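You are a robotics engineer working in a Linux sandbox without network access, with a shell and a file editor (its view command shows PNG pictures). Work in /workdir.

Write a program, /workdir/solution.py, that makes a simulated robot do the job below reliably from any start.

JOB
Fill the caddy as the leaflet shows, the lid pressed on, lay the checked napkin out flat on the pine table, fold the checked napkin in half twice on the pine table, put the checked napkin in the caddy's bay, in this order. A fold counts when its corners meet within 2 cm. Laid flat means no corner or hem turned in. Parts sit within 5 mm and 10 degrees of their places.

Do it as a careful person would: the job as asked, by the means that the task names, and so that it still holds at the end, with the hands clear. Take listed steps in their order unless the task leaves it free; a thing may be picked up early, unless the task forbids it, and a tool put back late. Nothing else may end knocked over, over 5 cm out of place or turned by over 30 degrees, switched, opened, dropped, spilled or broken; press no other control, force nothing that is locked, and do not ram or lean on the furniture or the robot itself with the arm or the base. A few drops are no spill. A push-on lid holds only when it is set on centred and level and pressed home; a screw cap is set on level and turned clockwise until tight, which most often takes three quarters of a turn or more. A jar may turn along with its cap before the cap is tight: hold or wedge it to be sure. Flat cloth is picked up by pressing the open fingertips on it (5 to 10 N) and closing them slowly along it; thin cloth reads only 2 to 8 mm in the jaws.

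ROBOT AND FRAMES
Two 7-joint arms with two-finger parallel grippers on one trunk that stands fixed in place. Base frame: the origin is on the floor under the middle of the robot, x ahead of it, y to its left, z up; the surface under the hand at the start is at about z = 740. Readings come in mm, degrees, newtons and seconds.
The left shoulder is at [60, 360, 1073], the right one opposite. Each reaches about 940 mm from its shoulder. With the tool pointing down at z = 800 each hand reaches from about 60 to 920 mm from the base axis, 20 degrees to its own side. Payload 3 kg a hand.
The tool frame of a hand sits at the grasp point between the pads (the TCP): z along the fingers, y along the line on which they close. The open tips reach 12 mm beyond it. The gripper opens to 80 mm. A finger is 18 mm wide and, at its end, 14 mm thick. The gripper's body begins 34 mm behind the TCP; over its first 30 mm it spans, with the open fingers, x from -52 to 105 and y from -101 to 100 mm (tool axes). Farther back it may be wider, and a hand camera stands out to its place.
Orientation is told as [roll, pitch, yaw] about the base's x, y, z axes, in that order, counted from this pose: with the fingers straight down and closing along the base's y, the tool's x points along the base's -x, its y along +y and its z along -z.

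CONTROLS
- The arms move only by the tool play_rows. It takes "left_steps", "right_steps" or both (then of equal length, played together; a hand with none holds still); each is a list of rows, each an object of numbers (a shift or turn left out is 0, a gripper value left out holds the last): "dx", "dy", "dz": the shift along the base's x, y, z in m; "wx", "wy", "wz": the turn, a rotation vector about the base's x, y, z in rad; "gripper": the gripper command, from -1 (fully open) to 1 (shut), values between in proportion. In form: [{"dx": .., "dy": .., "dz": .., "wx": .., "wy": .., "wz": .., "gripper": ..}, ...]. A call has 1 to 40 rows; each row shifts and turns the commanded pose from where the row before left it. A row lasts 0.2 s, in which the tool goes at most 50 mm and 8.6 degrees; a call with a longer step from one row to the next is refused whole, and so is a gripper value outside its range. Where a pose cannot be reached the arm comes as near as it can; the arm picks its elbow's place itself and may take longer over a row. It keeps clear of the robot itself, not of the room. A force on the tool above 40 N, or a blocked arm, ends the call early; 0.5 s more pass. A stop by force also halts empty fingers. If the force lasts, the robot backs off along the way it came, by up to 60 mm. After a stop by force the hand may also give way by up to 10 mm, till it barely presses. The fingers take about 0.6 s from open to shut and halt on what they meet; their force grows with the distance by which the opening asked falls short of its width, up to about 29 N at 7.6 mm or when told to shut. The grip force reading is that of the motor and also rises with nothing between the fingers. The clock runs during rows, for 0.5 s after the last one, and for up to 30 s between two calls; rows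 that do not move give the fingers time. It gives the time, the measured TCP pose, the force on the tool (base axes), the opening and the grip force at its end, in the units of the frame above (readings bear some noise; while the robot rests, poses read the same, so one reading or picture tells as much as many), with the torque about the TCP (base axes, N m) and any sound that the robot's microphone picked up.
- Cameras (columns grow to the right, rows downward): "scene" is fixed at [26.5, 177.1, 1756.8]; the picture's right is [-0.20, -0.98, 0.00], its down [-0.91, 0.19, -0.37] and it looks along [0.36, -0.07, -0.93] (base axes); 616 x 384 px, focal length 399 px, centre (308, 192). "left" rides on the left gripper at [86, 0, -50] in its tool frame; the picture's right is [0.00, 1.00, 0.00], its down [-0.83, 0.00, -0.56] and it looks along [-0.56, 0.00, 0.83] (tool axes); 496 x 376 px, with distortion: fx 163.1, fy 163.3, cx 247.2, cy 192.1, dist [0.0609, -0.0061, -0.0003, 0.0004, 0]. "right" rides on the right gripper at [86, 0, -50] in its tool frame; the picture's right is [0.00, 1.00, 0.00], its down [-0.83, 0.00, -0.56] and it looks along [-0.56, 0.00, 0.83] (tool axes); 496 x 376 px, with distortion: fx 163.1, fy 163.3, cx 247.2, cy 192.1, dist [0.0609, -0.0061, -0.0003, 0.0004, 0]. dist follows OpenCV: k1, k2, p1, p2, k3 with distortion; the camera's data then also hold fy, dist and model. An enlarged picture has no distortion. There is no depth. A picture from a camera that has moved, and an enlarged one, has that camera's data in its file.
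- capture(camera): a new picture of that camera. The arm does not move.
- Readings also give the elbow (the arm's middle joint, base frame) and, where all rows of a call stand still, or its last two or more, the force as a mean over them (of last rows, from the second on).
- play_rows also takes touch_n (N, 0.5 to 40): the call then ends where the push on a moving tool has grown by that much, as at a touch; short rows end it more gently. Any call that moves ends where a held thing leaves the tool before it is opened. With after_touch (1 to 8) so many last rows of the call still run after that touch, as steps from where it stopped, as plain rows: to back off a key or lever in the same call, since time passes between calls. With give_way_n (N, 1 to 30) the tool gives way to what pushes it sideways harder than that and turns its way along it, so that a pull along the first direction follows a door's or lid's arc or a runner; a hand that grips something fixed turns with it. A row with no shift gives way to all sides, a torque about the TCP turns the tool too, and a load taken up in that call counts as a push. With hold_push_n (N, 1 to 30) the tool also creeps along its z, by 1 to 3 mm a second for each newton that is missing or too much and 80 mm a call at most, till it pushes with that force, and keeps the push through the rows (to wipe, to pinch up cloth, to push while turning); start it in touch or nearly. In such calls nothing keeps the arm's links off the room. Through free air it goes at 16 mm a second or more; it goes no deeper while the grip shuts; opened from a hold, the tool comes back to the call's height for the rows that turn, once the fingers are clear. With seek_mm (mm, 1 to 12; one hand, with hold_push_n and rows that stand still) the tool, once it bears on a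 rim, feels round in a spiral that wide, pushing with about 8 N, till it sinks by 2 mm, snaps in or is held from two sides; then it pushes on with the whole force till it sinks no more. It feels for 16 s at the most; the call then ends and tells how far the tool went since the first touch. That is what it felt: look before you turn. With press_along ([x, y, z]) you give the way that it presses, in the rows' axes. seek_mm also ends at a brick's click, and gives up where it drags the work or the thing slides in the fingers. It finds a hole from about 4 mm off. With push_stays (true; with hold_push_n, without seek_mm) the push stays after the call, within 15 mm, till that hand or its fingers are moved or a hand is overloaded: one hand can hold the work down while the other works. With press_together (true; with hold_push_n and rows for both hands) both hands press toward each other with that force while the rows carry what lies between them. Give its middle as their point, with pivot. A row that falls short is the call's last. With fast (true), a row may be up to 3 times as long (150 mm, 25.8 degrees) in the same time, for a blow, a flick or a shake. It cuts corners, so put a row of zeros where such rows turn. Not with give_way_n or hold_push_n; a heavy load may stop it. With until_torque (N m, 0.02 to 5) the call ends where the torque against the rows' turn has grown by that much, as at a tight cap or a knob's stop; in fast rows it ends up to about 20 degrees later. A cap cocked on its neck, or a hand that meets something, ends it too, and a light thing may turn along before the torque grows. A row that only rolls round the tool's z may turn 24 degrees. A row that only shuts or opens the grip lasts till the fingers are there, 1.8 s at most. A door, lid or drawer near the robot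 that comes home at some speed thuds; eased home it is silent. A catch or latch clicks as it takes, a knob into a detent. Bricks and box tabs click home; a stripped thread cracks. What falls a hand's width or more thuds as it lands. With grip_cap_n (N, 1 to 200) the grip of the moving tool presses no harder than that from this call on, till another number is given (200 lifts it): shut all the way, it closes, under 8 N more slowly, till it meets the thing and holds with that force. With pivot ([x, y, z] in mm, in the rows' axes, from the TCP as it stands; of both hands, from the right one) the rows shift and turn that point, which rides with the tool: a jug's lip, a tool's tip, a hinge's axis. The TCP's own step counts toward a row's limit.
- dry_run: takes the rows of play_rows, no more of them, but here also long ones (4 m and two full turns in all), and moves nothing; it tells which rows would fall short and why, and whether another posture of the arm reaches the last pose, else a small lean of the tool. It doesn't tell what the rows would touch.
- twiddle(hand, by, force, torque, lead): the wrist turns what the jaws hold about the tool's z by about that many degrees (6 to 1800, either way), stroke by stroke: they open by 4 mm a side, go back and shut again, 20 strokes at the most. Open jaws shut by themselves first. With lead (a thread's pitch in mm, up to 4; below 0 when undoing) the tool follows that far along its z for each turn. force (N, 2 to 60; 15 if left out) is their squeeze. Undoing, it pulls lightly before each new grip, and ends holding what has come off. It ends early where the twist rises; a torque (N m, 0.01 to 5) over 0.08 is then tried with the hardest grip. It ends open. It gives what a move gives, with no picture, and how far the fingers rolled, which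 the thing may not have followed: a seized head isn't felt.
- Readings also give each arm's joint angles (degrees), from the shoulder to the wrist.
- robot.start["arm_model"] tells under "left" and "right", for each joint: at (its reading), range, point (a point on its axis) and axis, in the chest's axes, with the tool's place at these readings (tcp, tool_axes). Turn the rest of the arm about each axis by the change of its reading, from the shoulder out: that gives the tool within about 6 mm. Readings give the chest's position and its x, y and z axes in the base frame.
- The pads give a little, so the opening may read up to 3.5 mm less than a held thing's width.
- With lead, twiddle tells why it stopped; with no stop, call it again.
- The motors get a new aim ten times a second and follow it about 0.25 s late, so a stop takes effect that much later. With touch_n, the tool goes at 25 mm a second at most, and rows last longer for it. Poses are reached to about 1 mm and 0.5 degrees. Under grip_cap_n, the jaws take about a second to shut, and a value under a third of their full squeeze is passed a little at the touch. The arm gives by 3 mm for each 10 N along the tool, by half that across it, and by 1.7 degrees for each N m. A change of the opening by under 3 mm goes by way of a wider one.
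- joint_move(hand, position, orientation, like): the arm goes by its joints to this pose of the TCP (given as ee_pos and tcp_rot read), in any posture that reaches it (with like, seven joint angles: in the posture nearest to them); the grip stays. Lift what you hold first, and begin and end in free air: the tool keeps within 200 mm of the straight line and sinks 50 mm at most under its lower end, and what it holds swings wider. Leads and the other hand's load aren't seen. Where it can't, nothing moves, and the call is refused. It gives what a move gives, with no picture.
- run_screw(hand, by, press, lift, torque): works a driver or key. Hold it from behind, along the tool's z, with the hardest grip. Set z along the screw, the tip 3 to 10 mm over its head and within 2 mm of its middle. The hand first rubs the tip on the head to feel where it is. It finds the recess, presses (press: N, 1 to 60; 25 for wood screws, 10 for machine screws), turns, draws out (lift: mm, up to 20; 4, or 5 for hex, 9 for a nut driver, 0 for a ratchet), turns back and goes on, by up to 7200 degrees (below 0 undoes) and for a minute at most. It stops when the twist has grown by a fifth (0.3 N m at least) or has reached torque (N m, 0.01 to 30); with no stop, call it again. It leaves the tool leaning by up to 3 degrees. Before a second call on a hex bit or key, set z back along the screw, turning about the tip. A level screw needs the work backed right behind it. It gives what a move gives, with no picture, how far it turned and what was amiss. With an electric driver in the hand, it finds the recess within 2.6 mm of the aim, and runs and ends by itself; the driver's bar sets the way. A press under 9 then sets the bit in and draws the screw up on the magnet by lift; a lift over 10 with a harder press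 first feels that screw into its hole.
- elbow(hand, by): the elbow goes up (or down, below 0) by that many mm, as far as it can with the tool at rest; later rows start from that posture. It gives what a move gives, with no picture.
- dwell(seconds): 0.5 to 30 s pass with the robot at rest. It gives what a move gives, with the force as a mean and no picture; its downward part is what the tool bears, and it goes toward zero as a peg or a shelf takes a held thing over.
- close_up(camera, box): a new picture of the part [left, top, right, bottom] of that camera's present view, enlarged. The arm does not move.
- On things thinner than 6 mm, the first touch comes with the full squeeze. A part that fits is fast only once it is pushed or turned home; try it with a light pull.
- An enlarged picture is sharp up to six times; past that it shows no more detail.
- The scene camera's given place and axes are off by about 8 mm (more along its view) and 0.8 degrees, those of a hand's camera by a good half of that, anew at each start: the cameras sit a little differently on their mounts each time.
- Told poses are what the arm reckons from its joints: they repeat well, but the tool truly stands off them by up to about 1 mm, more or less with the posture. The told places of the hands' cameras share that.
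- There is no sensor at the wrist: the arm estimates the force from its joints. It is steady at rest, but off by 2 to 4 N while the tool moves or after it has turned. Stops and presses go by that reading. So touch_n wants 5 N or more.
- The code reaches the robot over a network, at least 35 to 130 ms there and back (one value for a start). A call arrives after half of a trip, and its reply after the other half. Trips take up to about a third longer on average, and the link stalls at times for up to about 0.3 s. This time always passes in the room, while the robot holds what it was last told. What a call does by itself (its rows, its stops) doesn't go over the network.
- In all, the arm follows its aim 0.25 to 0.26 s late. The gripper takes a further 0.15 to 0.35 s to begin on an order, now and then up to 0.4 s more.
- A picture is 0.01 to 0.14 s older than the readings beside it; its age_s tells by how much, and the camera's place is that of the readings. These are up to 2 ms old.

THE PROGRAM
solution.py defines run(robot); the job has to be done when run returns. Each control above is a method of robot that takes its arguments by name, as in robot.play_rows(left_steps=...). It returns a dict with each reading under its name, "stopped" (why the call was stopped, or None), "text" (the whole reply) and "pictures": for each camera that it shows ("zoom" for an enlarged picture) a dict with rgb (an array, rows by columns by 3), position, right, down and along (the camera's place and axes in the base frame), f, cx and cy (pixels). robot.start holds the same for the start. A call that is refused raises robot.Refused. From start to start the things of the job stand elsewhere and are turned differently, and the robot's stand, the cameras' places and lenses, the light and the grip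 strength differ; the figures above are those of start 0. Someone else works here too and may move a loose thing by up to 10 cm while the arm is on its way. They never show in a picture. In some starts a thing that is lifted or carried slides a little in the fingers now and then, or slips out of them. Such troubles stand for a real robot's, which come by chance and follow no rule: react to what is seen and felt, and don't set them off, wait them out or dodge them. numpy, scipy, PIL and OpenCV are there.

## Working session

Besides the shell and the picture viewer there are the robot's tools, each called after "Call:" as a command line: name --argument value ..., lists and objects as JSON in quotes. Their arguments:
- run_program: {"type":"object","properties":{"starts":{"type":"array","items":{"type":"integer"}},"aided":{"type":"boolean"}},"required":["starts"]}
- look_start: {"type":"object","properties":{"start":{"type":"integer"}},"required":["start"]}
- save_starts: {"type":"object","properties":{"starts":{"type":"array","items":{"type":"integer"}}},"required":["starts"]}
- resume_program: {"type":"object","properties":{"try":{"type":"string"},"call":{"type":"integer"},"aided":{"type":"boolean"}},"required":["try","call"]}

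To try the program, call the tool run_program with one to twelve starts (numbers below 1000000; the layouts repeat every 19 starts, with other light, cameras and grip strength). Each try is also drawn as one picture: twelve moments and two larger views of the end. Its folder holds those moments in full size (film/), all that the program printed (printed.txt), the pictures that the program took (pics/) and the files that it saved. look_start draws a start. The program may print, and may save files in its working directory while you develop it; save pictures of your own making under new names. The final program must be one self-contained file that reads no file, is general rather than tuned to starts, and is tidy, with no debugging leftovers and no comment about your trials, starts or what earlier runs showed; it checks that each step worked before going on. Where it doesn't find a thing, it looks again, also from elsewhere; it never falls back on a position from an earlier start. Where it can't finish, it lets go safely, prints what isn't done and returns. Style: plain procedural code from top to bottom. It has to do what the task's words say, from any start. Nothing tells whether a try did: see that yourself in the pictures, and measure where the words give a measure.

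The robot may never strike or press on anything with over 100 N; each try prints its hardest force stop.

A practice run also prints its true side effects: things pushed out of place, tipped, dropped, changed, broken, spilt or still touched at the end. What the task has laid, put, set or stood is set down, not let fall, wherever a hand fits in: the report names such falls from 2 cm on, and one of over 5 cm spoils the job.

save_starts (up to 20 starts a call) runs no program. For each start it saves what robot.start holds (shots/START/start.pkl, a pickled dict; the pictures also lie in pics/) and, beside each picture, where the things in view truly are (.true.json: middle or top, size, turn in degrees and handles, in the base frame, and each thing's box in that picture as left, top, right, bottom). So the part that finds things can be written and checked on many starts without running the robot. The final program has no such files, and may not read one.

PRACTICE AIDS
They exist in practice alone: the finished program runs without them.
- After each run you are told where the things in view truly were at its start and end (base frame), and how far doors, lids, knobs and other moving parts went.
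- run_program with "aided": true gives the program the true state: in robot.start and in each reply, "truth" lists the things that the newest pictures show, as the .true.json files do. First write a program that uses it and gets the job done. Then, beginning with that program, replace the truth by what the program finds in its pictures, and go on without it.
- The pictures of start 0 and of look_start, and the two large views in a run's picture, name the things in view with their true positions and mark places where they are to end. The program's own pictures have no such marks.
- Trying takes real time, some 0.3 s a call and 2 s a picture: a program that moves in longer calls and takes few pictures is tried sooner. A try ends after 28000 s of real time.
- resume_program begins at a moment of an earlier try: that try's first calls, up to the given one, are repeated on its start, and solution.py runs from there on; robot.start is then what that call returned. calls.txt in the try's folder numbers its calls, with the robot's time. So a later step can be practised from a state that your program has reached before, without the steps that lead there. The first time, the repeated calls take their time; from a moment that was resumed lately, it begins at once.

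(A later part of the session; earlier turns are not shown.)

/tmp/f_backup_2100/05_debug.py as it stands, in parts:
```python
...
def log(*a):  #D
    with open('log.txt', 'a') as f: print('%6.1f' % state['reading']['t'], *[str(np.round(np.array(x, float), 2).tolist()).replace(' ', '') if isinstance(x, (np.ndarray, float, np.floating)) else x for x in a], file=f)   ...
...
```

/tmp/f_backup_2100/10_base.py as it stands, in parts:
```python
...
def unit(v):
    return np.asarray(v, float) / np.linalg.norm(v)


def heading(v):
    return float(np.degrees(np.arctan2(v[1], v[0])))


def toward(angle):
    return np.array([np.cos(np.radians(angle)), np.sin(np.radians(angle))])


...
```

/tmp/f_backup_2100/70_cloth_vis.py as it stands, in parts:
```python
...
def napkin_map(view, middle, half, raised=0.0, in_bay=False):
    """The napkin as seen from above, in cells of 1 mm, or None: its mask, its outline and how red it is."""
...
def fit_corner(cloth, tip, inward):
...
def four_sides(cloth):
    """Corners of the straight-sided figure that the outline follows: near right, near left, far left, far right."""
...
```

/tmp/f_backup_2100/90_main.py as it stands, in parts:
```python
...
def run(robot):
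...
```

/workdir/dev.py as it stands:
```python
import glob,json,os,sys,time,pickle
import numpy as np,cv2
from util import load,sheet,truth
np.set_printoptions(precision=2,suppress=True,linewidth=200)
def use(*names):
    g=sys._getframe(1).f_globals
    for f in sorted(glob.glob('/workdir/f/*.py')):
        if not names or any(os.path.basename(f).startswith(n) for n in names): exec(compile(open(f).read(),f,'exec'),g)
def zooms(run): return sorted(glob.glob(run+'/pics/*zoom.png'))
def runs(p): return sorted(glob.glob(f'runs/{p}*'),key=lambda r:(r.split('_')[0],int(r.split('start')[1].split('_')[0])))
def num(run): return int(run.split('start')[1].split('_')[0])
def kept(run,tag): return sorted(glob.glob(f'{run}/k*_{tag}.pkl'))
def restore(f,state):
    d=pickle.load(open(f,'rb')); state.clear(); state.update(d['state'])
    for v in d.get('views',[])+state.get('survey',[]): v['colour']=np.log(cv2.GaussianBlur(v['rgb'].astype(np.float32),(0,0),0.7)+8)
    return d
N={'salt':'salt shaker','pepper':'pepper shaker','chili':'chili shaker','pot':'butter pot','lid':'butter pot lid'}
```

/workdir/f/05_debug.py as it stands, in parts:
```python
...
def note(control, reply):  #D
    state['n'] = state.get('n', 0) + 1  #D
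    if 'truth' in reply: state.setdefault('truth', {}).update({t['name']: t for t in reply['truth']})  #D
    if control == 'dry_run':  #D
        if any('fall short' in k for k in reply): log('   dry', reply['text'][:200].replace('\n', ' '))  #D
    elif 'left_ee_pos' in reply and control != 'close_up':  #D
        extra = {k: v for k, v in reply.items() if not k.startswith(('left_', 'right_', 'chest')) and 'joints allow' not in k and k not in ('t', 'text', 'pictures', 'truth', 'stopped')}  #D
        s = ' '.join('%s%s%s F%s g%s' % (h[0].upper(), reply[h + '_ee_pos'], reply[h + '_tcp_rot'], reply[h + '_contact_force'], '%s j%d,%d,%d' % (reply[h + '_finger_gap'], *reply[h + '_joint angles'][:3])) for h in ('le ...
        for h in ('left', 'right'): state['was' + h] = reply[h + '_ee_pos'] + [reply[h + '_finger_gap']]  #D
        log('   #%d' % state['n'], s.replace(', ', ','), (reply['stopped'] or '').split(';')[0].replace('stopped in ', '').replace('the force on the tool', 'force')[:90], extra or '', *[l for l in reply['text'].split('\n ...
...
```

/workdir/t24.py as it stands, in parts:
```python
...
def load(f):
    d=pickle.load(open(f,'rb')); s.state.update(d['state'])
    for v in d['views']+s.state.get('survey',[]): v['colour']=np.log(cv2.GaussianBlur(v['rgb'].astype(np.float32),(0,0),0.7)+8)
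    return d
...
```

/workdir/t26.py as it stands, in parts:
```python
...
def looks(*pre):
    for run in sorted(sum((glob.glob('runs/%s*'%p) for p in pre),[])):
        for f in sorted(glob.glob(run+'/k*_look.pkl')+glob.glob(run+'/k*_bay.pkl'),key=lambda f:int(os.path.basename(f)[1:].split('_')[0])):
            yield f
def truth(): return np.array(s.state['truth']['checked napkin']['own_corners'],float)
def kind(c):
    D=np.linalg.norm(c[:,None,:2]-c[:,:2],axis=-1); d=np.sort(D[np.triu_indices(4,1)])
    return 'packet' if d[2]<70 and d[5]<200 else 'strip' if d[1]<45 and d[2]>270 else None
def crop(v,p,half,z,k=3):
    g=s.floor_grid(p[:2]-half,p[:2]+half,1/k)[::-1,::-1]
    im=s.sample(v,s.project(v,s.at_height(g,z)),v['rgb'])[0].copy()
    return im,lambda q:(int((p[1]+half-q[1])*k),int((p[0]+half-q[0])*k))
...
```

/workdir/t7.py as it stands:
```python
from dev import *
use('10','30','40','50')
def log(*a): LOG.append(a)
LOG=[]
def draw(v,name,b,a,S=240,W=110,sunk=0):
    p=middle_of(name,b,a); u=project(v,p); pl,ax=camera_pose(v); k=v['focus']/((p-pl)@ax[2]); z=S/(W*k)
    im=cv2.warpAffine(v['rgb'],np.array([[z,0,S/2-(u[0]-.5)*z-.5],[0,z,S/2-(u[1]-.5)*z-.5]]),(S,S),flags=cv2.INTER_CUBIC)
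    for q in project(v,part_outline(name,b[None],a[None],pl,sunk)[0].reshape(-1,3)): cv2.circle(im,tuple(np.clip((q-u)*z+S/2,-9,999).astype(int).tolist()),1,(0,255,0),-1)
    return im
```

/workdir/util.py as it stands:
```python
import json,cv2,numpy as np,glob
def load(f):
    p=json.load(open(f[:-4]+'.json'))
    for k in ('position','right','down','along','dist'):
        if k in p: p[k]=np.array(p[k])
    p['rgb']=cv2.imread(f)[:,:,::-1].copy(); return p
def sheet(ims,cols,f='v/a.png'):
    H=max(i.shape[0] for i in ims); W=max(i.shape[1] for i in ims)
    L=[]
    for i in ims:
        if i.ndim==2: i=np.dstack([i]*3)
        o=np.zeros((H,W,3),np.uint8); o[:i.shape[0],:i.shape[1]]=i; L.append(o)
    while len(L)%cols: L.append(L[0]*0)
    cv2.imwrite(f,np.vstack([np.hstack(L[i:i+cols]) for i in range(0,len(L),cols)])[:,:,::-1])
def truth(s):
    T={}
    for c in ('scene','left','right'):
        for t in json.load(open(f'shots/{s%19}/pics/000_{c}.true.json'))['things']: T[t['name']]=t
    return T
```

View /workdir/v/a.png

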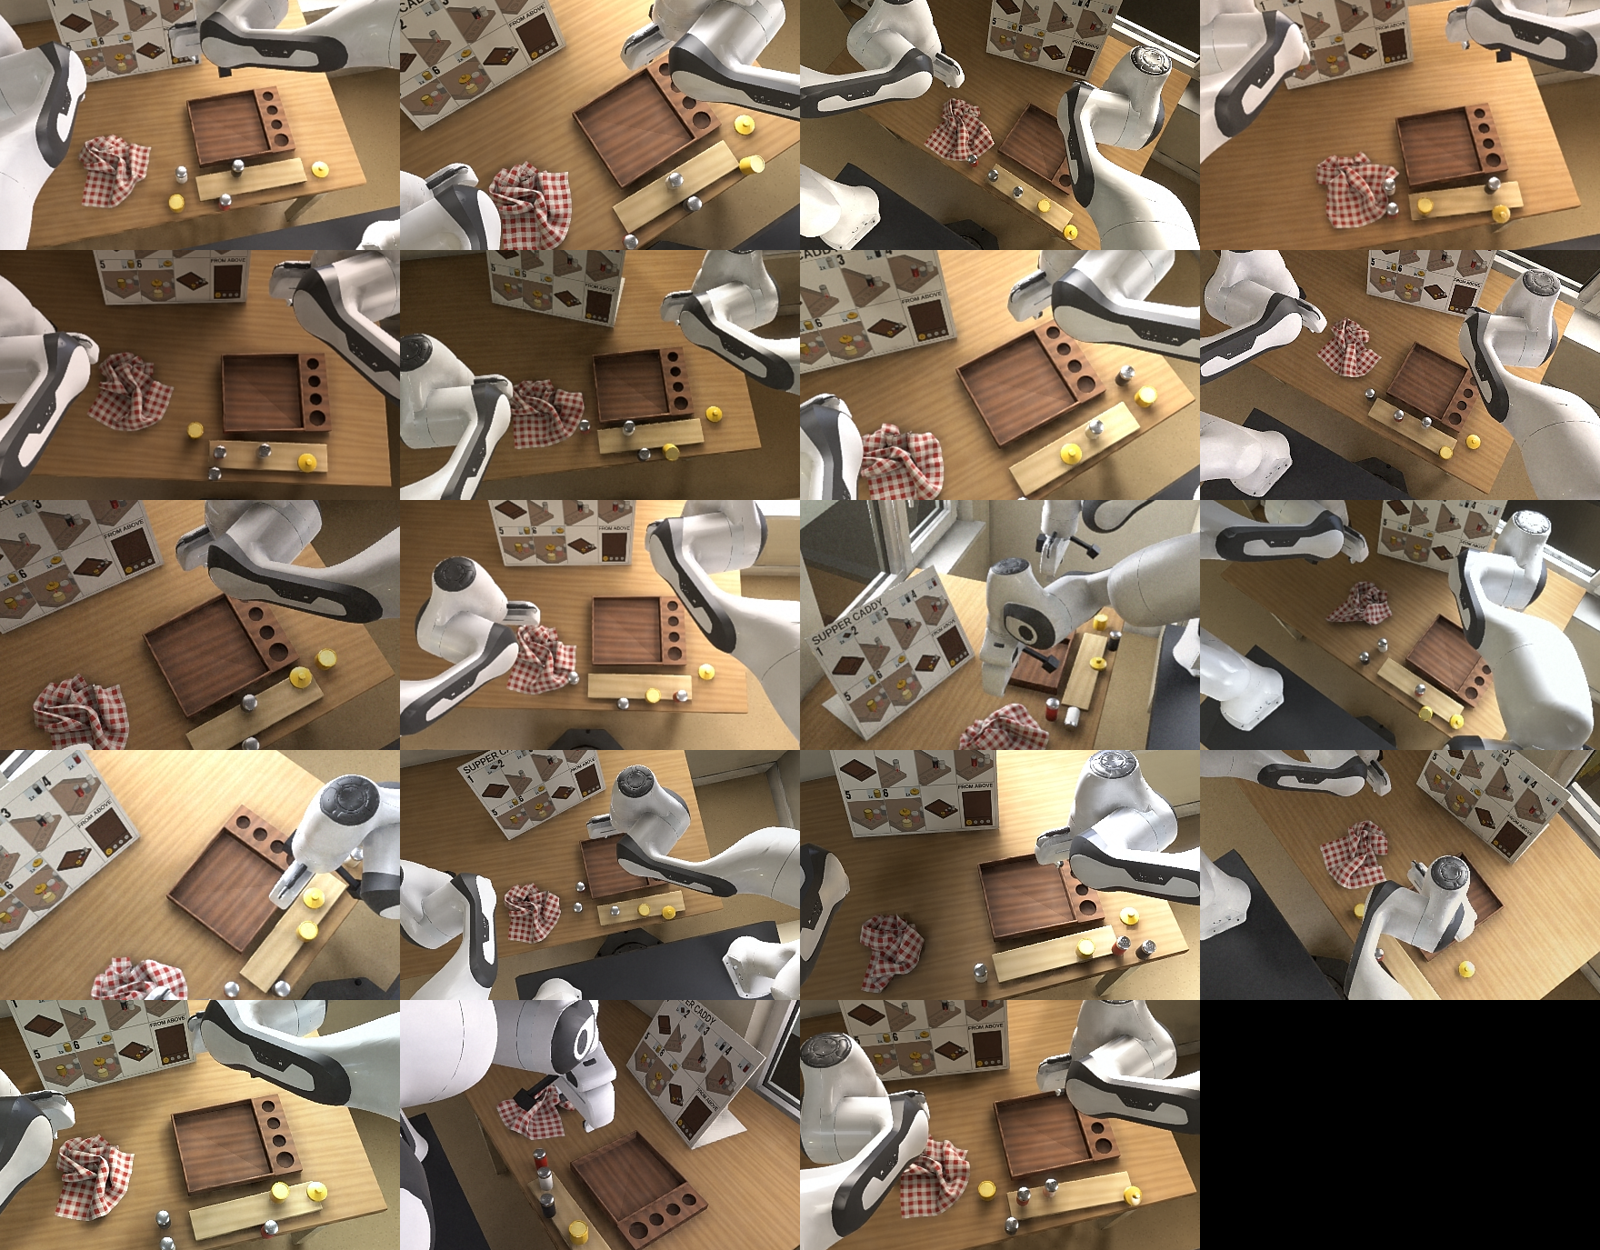

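```bash
cd /workdir && cat > t33.py <<'E'
import re,sys,numpy as np
from dev import runs
out=[]
for r in sum((runs(a) for a in sys.argv[1:]),[]):
    L=open(r+'/log.txt').read().split('\n')
    for i,l in enumerate(L):
        if 'FOLDED 2' in l or 'STROKED' in l:
            t=[k for k in L[:i] if 'TRUE look' in k][-1]; q=[k for k in L[i:] if 'QUAD' in k][0]
            c=np.array(eval(re.search(r'\[\[.*\]\]',t)[0]),float)
            if float(q.split()[-3])>0.35: continue
            d=c[:,None]-c
            out.append((np.linalg.norm(d[...,:2],axis=-1).max(),'%s %s plan %3.0f 3d %3.0f dz %2.0f | %s'%(r[5:].replace('_start','/'),'S' if 'STR' in l else ' ',np.linalg.norm(d[...,:2],axis=-1).max(),np.linalg.norm(d,axis=-1).max(),d[...,2].max(),' '.join(q.split()[3:]).replace('.0,',',').replace('.0]',']'))))
for o in sorted(out): print(o[1])
E
python3 t33.py 048 062 065 066
```

```text
048/89   plan   8 3d  13 dz 11 | [163,160,161,162] [2,1,9,2] 8.53 0.25 weave 0.53
048/81   plan  11 3d  11 dz  5 | [160,163,160,163] [1,1,3,5] 5.11 0.25 weave 0.93
066/155   plan  11 3d  12 dz 10 | [162,162,160,162] [1,0,2,5] 5.37 0.25 weave 0.85
066/168   plan  13 3d  16 dz 14 | [162,163,158,162] [1,2,3,3] 2.72 0.25 weave 0.89
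048/85   plan  13 3d  16 dz 11 | [163,160,159,166] [2,2,3,6] 5.84 0.26 weave 0.89
048/87   plan  14 3d  15 dz  4 | [160,161,157,164] [3,1,6,9] 9.11 0.25 weave 0.79
048/86   plan  14 3d  14 dz  4 | [162,160,161,160] [1,1,4,6] 5.94 0.25 weave 0.87
048/78   plan  15 3d  15 dz  7 | [161,161,157,163] [2,3,2,1] 2.8 0.25 weave 0.77
062/101   plan  15 3d  18 dz 15 | [158,163,166,160] [2,0,9,1] 8.59 0.25 weave 0.82
066/160   plan  17 3d  24 dz 17 | [161,160,159,160] [0,2,2,5] 5.2 0.25 weave 0.9
066/152 S plan  19 3d  23 dz 16 | [161,162,160,160] [6,2,1,4] 6.19 0.25 weave 0.29
066/152   plan  19 3d  21 dz 16 | [161,164,160,161] [4,3,3,3] 3.99 0.25 weave 0.58
065/134   plan  19 3d  21 dz  8 | [163,159,165,165] [2,3,3,9] 8.81 0.26 weave 0.64
066/152 S plan  20 3d  25 dz 15 | [161,163,168,156] [1,2,13,6] 12.53 0.25 weave 0.79
048/83   plan  20 3d  21 dz 11 | [161,160,158,162] [1,3,2,7] 6.9 0.25 weave 0.67
066/160 S plan  20 3d  22 dz 14 | [161,160,162,155] [4,1,1,5] 5.31 0.25 weave 0.45
066/167 S plan  20 3d  23 dz 14 | [161,164,165,160] [2,1,4,3] 4.5 0.26 weave 0.51
066/160   plan  21 3d  23 dz 14 | [161,159,160,159] [4,2,4,6] 6.06 0.25 weave 0.21
066/152   plan  21 3d  26 dz 16 | [158,159,164,160] [3,1,5,7] 7.42 0.25 weave 0.54
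066/167   plan  22 3d  25 dz 15 | [160,162,165,160] [1,1,9,2] 9.08 0.25 weave 0.39
066/164   plan  25 3d  26 dz  6 | [163,162,159,157] [2,1,4,4] 4.35 0.25 weave 0.84
065/130   plan  25 3d  27 dz  9 | [164,160,158,169] [2,5,4,11] 11.05 0.26 weave 0.85
065/139   plan  28 3d  29 dz  5 | [164,161,160,170] [3,2,3,14] 14.13 0.26 weave 0.72
065/120   plan  30 3d  30 dz  4 | [161,169,163,168] [5,4,16,4] 15.8 0.26 weave 0.66
065/123   plan 143 3d 143 dz 17 | [164,154,155,164] [2,2,2,9] 9.07 0.25 weave 0.0
066/166 S plan 146 3d 146 dz  3 | [161,159,156,158] [5,2,1,2] 4.58 0.25 weave 0.03
066/157 S plan 148 3d 148 dz 11 | [161,160,158,160] [2,3,2,1] 2.79 0.25 weave 0.02
066/166   plan 149 3d 149 dz  3 | [162,158,156,159] [4,2,1,3] 4.37 0.25 weave 0.04
066/157   plan 156 3d 156 dz 14 | [161,160,159,159] [2,3,0,1] 2.78 0.25 weave 0.01
048/94   plan 157 3d 157 dz 11 | [163,165,159,165] [2,4,7,8] 8.08 0.26 weave 0.01
066/156 S plan 167 3d 167 dz 15 | [160,163,159,159] [1,1,3,5] 5.33 0.25 weave 0.02
066/156   plan 168 3d 168 dz 15 | [160,163,159,160] [2,1,3,6] 6.33 0.25 weave 0.0
066/162 S plan 199 3d 200 dz 14 | [162,163,156,164] [6,2,2,2] 5.91 0.25 weave 0.09
066/162   plan 203 3d 203 dz 15 | [160,161,161,165] [6,1,3,2] 6.41 0.26 weave 0.02
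048/83   plan 213 3d 213 dz 11 | [167,178,157,189] [9,1,4,2] 9.39 0.29 weave 0.01
```

```bash
cd /workdir && cat t26.py; sed -n 1,40p t17.py
```

```text
import pickle,glob,sys,os,numpy as np,cv2
import solution as s
from t24 import load
def looks(*pre):
    for run in sorted(sum((glob.glob('runs/%s*'%p) for p in pre),[])):
        for f in sorted(glob.glob(run+'/k*_look.pkl')+glob.glob(run+'/k*_bay.pkl'),key=lambda f:int(os.path.basename(f)[1:].split('_')[0])):
            yield f
def truth(): return np.array(s.state['truth']['checked napkin']['own_corners'],float)
def kind(c):
    D=np.linalg.norm(c[:,None,:2]-c[:,:2],axis=-1); d=np.sort(D[np.triu_indices(4,1)])
    return 'packet' if d[2]<70 and d[5]<200 else 'strip' if d[1]<45 and d[2]>270 else None
def crop(v,p,half,z,k=3):
    g=s.floor_grid(p[:2]-half,p[:2]+half,1/k)[::-1,::-1]
    im=s.sample(v,s.project(v,s.at_height(g,z)),v['rgb'])[0].copy()
    return im,lambda q:(int((p[1]+half-q[1])*k),int((p[0]+half-q[0])*k))
if __name__=='__main__':
    ims=[]; seen=set()
    for f in looks(*sys.argv[2:]):
        d=load(f); c=truth(); k=kind(c); run=f.split('/')[1]
        if k!=sys.argv[1] or (run,seen.__contains__(run)) and run in seen: continue
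        seen.add(run); v=d['views'][0]
        groups=[c[c[:,1]>c[:,1].mean()],c[c[:,1]<c[:,1].mean()]] if k=='strip' else [c[np.argsort(-c[:,0])[:3]]]
        for g in groups:
            im,px=crop(v,g.mean(0)-(15,0,0),45,745 if k=='strip' else 750,2.2 if k=='strip' else 3)
            for q in c: cv2.circle(im,px(q),2,(0,0,255),-1); cv2.putText(im,'%d'%(q[2]-740),(px(q)[0]+3,px(q)[1]-3),0,.4,(0,0,255),1)
            cv2.putText(im,run[:3]+'/'+run[9:],(2,12),0,.45,(0,90,0),1); ims.append(im)
    n=8 if sys.argv[1]=='strip' else 5; H=min(i.shape[0] for i in ims); ims=[i[:H,:H] for i in ims]
    ims+=[0*ims[0]]*(-len(ims)%n)
    cv2.imwrite('v/a.png',np.vstack([np.hstack(ims[i:i+n]) for i in range(0,len(ims),n)])[...,::-1])
from t7 import *
use('70')
def show(cl,corners,S=256,half=None):
    im=cl['im'].copy(); cv2.polylines(im,[(cl['outline']-cl['low'])[:,::-1].astype(np.int32)],True,(0,0,255),1)
    im=np.ascontiguousarray(im[::-1,::-1]); n=len(im)
    P=lambda p: tuple((n-1-(p-cl['low'])[::-1]).astype(int).tolist())
    for c in corners:
        if c['score']<0.3: continue
        col=(0,255,0) if c['score']>0.6 else (0,255,255)
        for s in (-1,1): cv2.line(im,P(c['tip']),P(c['tip']+40*toward(c['inward']+s*(45+c['frame'][3]))),col,2)
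        cv2.putText(im,'%d:%d%d'%(c['score']*100,*c['dyed']),P(c['tip']+[12,45]),0,0.8*n/500,col,2)
    return cv2.resize(im,(S,S),interpolation=cv2.INTER_AREA)
def cmap(v,mid,half,**k):
    cl=napkin_map(v,np.asarray(mid,float),half,**k)
    if cl: cl['im']=sample(v,project(v,at_height(floor_grid(cl['low'],cl['low']+2*half,1.),CLOTH_TOP)),np.ascontiguousarray(v['rgb']))[0]
    return cl
def grid_save(ims,cols,f='v/a.png'):
    while len(ims)%cols: ims.append(ims[0]*0)
    cv2.imwrite(f,np.vstack([np.hstack(ims[i:i+cols]) for i in range(0,len(ims),cols)])[...,::-1])
if __name__=='__main__':
    out=''
    for run in runs('010')+runs('011')+runs('012'):
        d=restore(kept(run,'survey')[0],state); out+=' %.0f'%(table_edge(d['views'])-truth(num(run))['pine table']['top'][0]+390)
    print(out); print({s:truth(s)['pine table']['top'][:2] for s in range(19)})
    ims=[]; done=set()
    for run in runs('008')+runs('006')+runs('007'):
        s=num(run)
        if s in done: continue
        done.add(s); f=zooms(run)[0]; j=json.load(open(f[:-4]+'.json')); j['rgb']=cv2.imread(f)[...,::-1]; T=truth(s)
        state.update(mount={'left':np.zeros(6)},caddy=np.array([*T['supper caddy']['centre'][:2],90 if s!=15 else 0]))
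        t=time.time(); cl=cmap(as_view(j,'left'),T['checked napkin']['centre'],170); cs=outline_corners(cl); im=show(cl,cs); cv2.putText(im,str(s),(3,20),0,.7,(255,255,0),2); ims.append(im)
    print(time.time()-t); grid_save(ims,5)
```

```bash
cd /workdir && cat > t34.py <<'E'
from t26 import *
ims=[]; seen=set(); rows=[]
for f in looks(*sys.argv[1:]):
    d=load(f); c=truth(); run=f.split('/')[1]
    if kind(c)!='strip' or np.ptp(c[:,1])<250: continue
    key=(run,tuple((c[:,:2].mean(0)//15).astype(int)))
    if key in seen: continue
    seen.add(key); v=d['views'][0]; cl=s.napkin_map(v,d['middle'],240,3.0)
    if cl is None or not .45<cl['share']<.56: continue
    sq=s.four_sides(cl); al=s.unit(sq[2:].sum(0)-sq[:2].sum(0))
    for k,sg in ((2,1),(3,-1)):
        g=c[np.linalg.norm(c[:,:2]-sq[k],axis=1)<70]
        if len(g)!=2: continue
        fit=s.fit_corner(cl,sq[k],s.heading(al)+180+45*sg)
        g=g[np.argsort(g[:,2])]
        im,px=crop(v,np.r_[sq[k]-18*al-18*sg*s.toward(s.heading(al)+90),0],42,745,1.9)
        for q in g: cv2.circle(im,px(q),2,(0,0,255),-1)
        e=g[1]-g[0]
        cv2.putText(im,run[:3]+'/'+run[9:]+' %.2f'%fit['score'],(2,12),0,.45,(0,90,0),1); cv2.putText(im,'%d,%d,%d'%tuple(e),(2,150),0,.5,(0,0,255),1)
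        ims.append((np.linalg.norm(e),im))
ims=[i for _,i in sorted(ims,key=lambda t:-t[0])][:60]
n=10; H=min(i.shape[0] for i in ims); ims=[i[:H,:H] for i in ims]; ims+=[0*ims[0]]*(-len(ims)%n)
cv2.imwrite('v/a.png',np.vstack([np.hstack(ims[i:i+n]) for i in range(0,len(ims),n)])[...,::-1])
E
python3 t34.py 048 066 065
```

```text
(no output)
```

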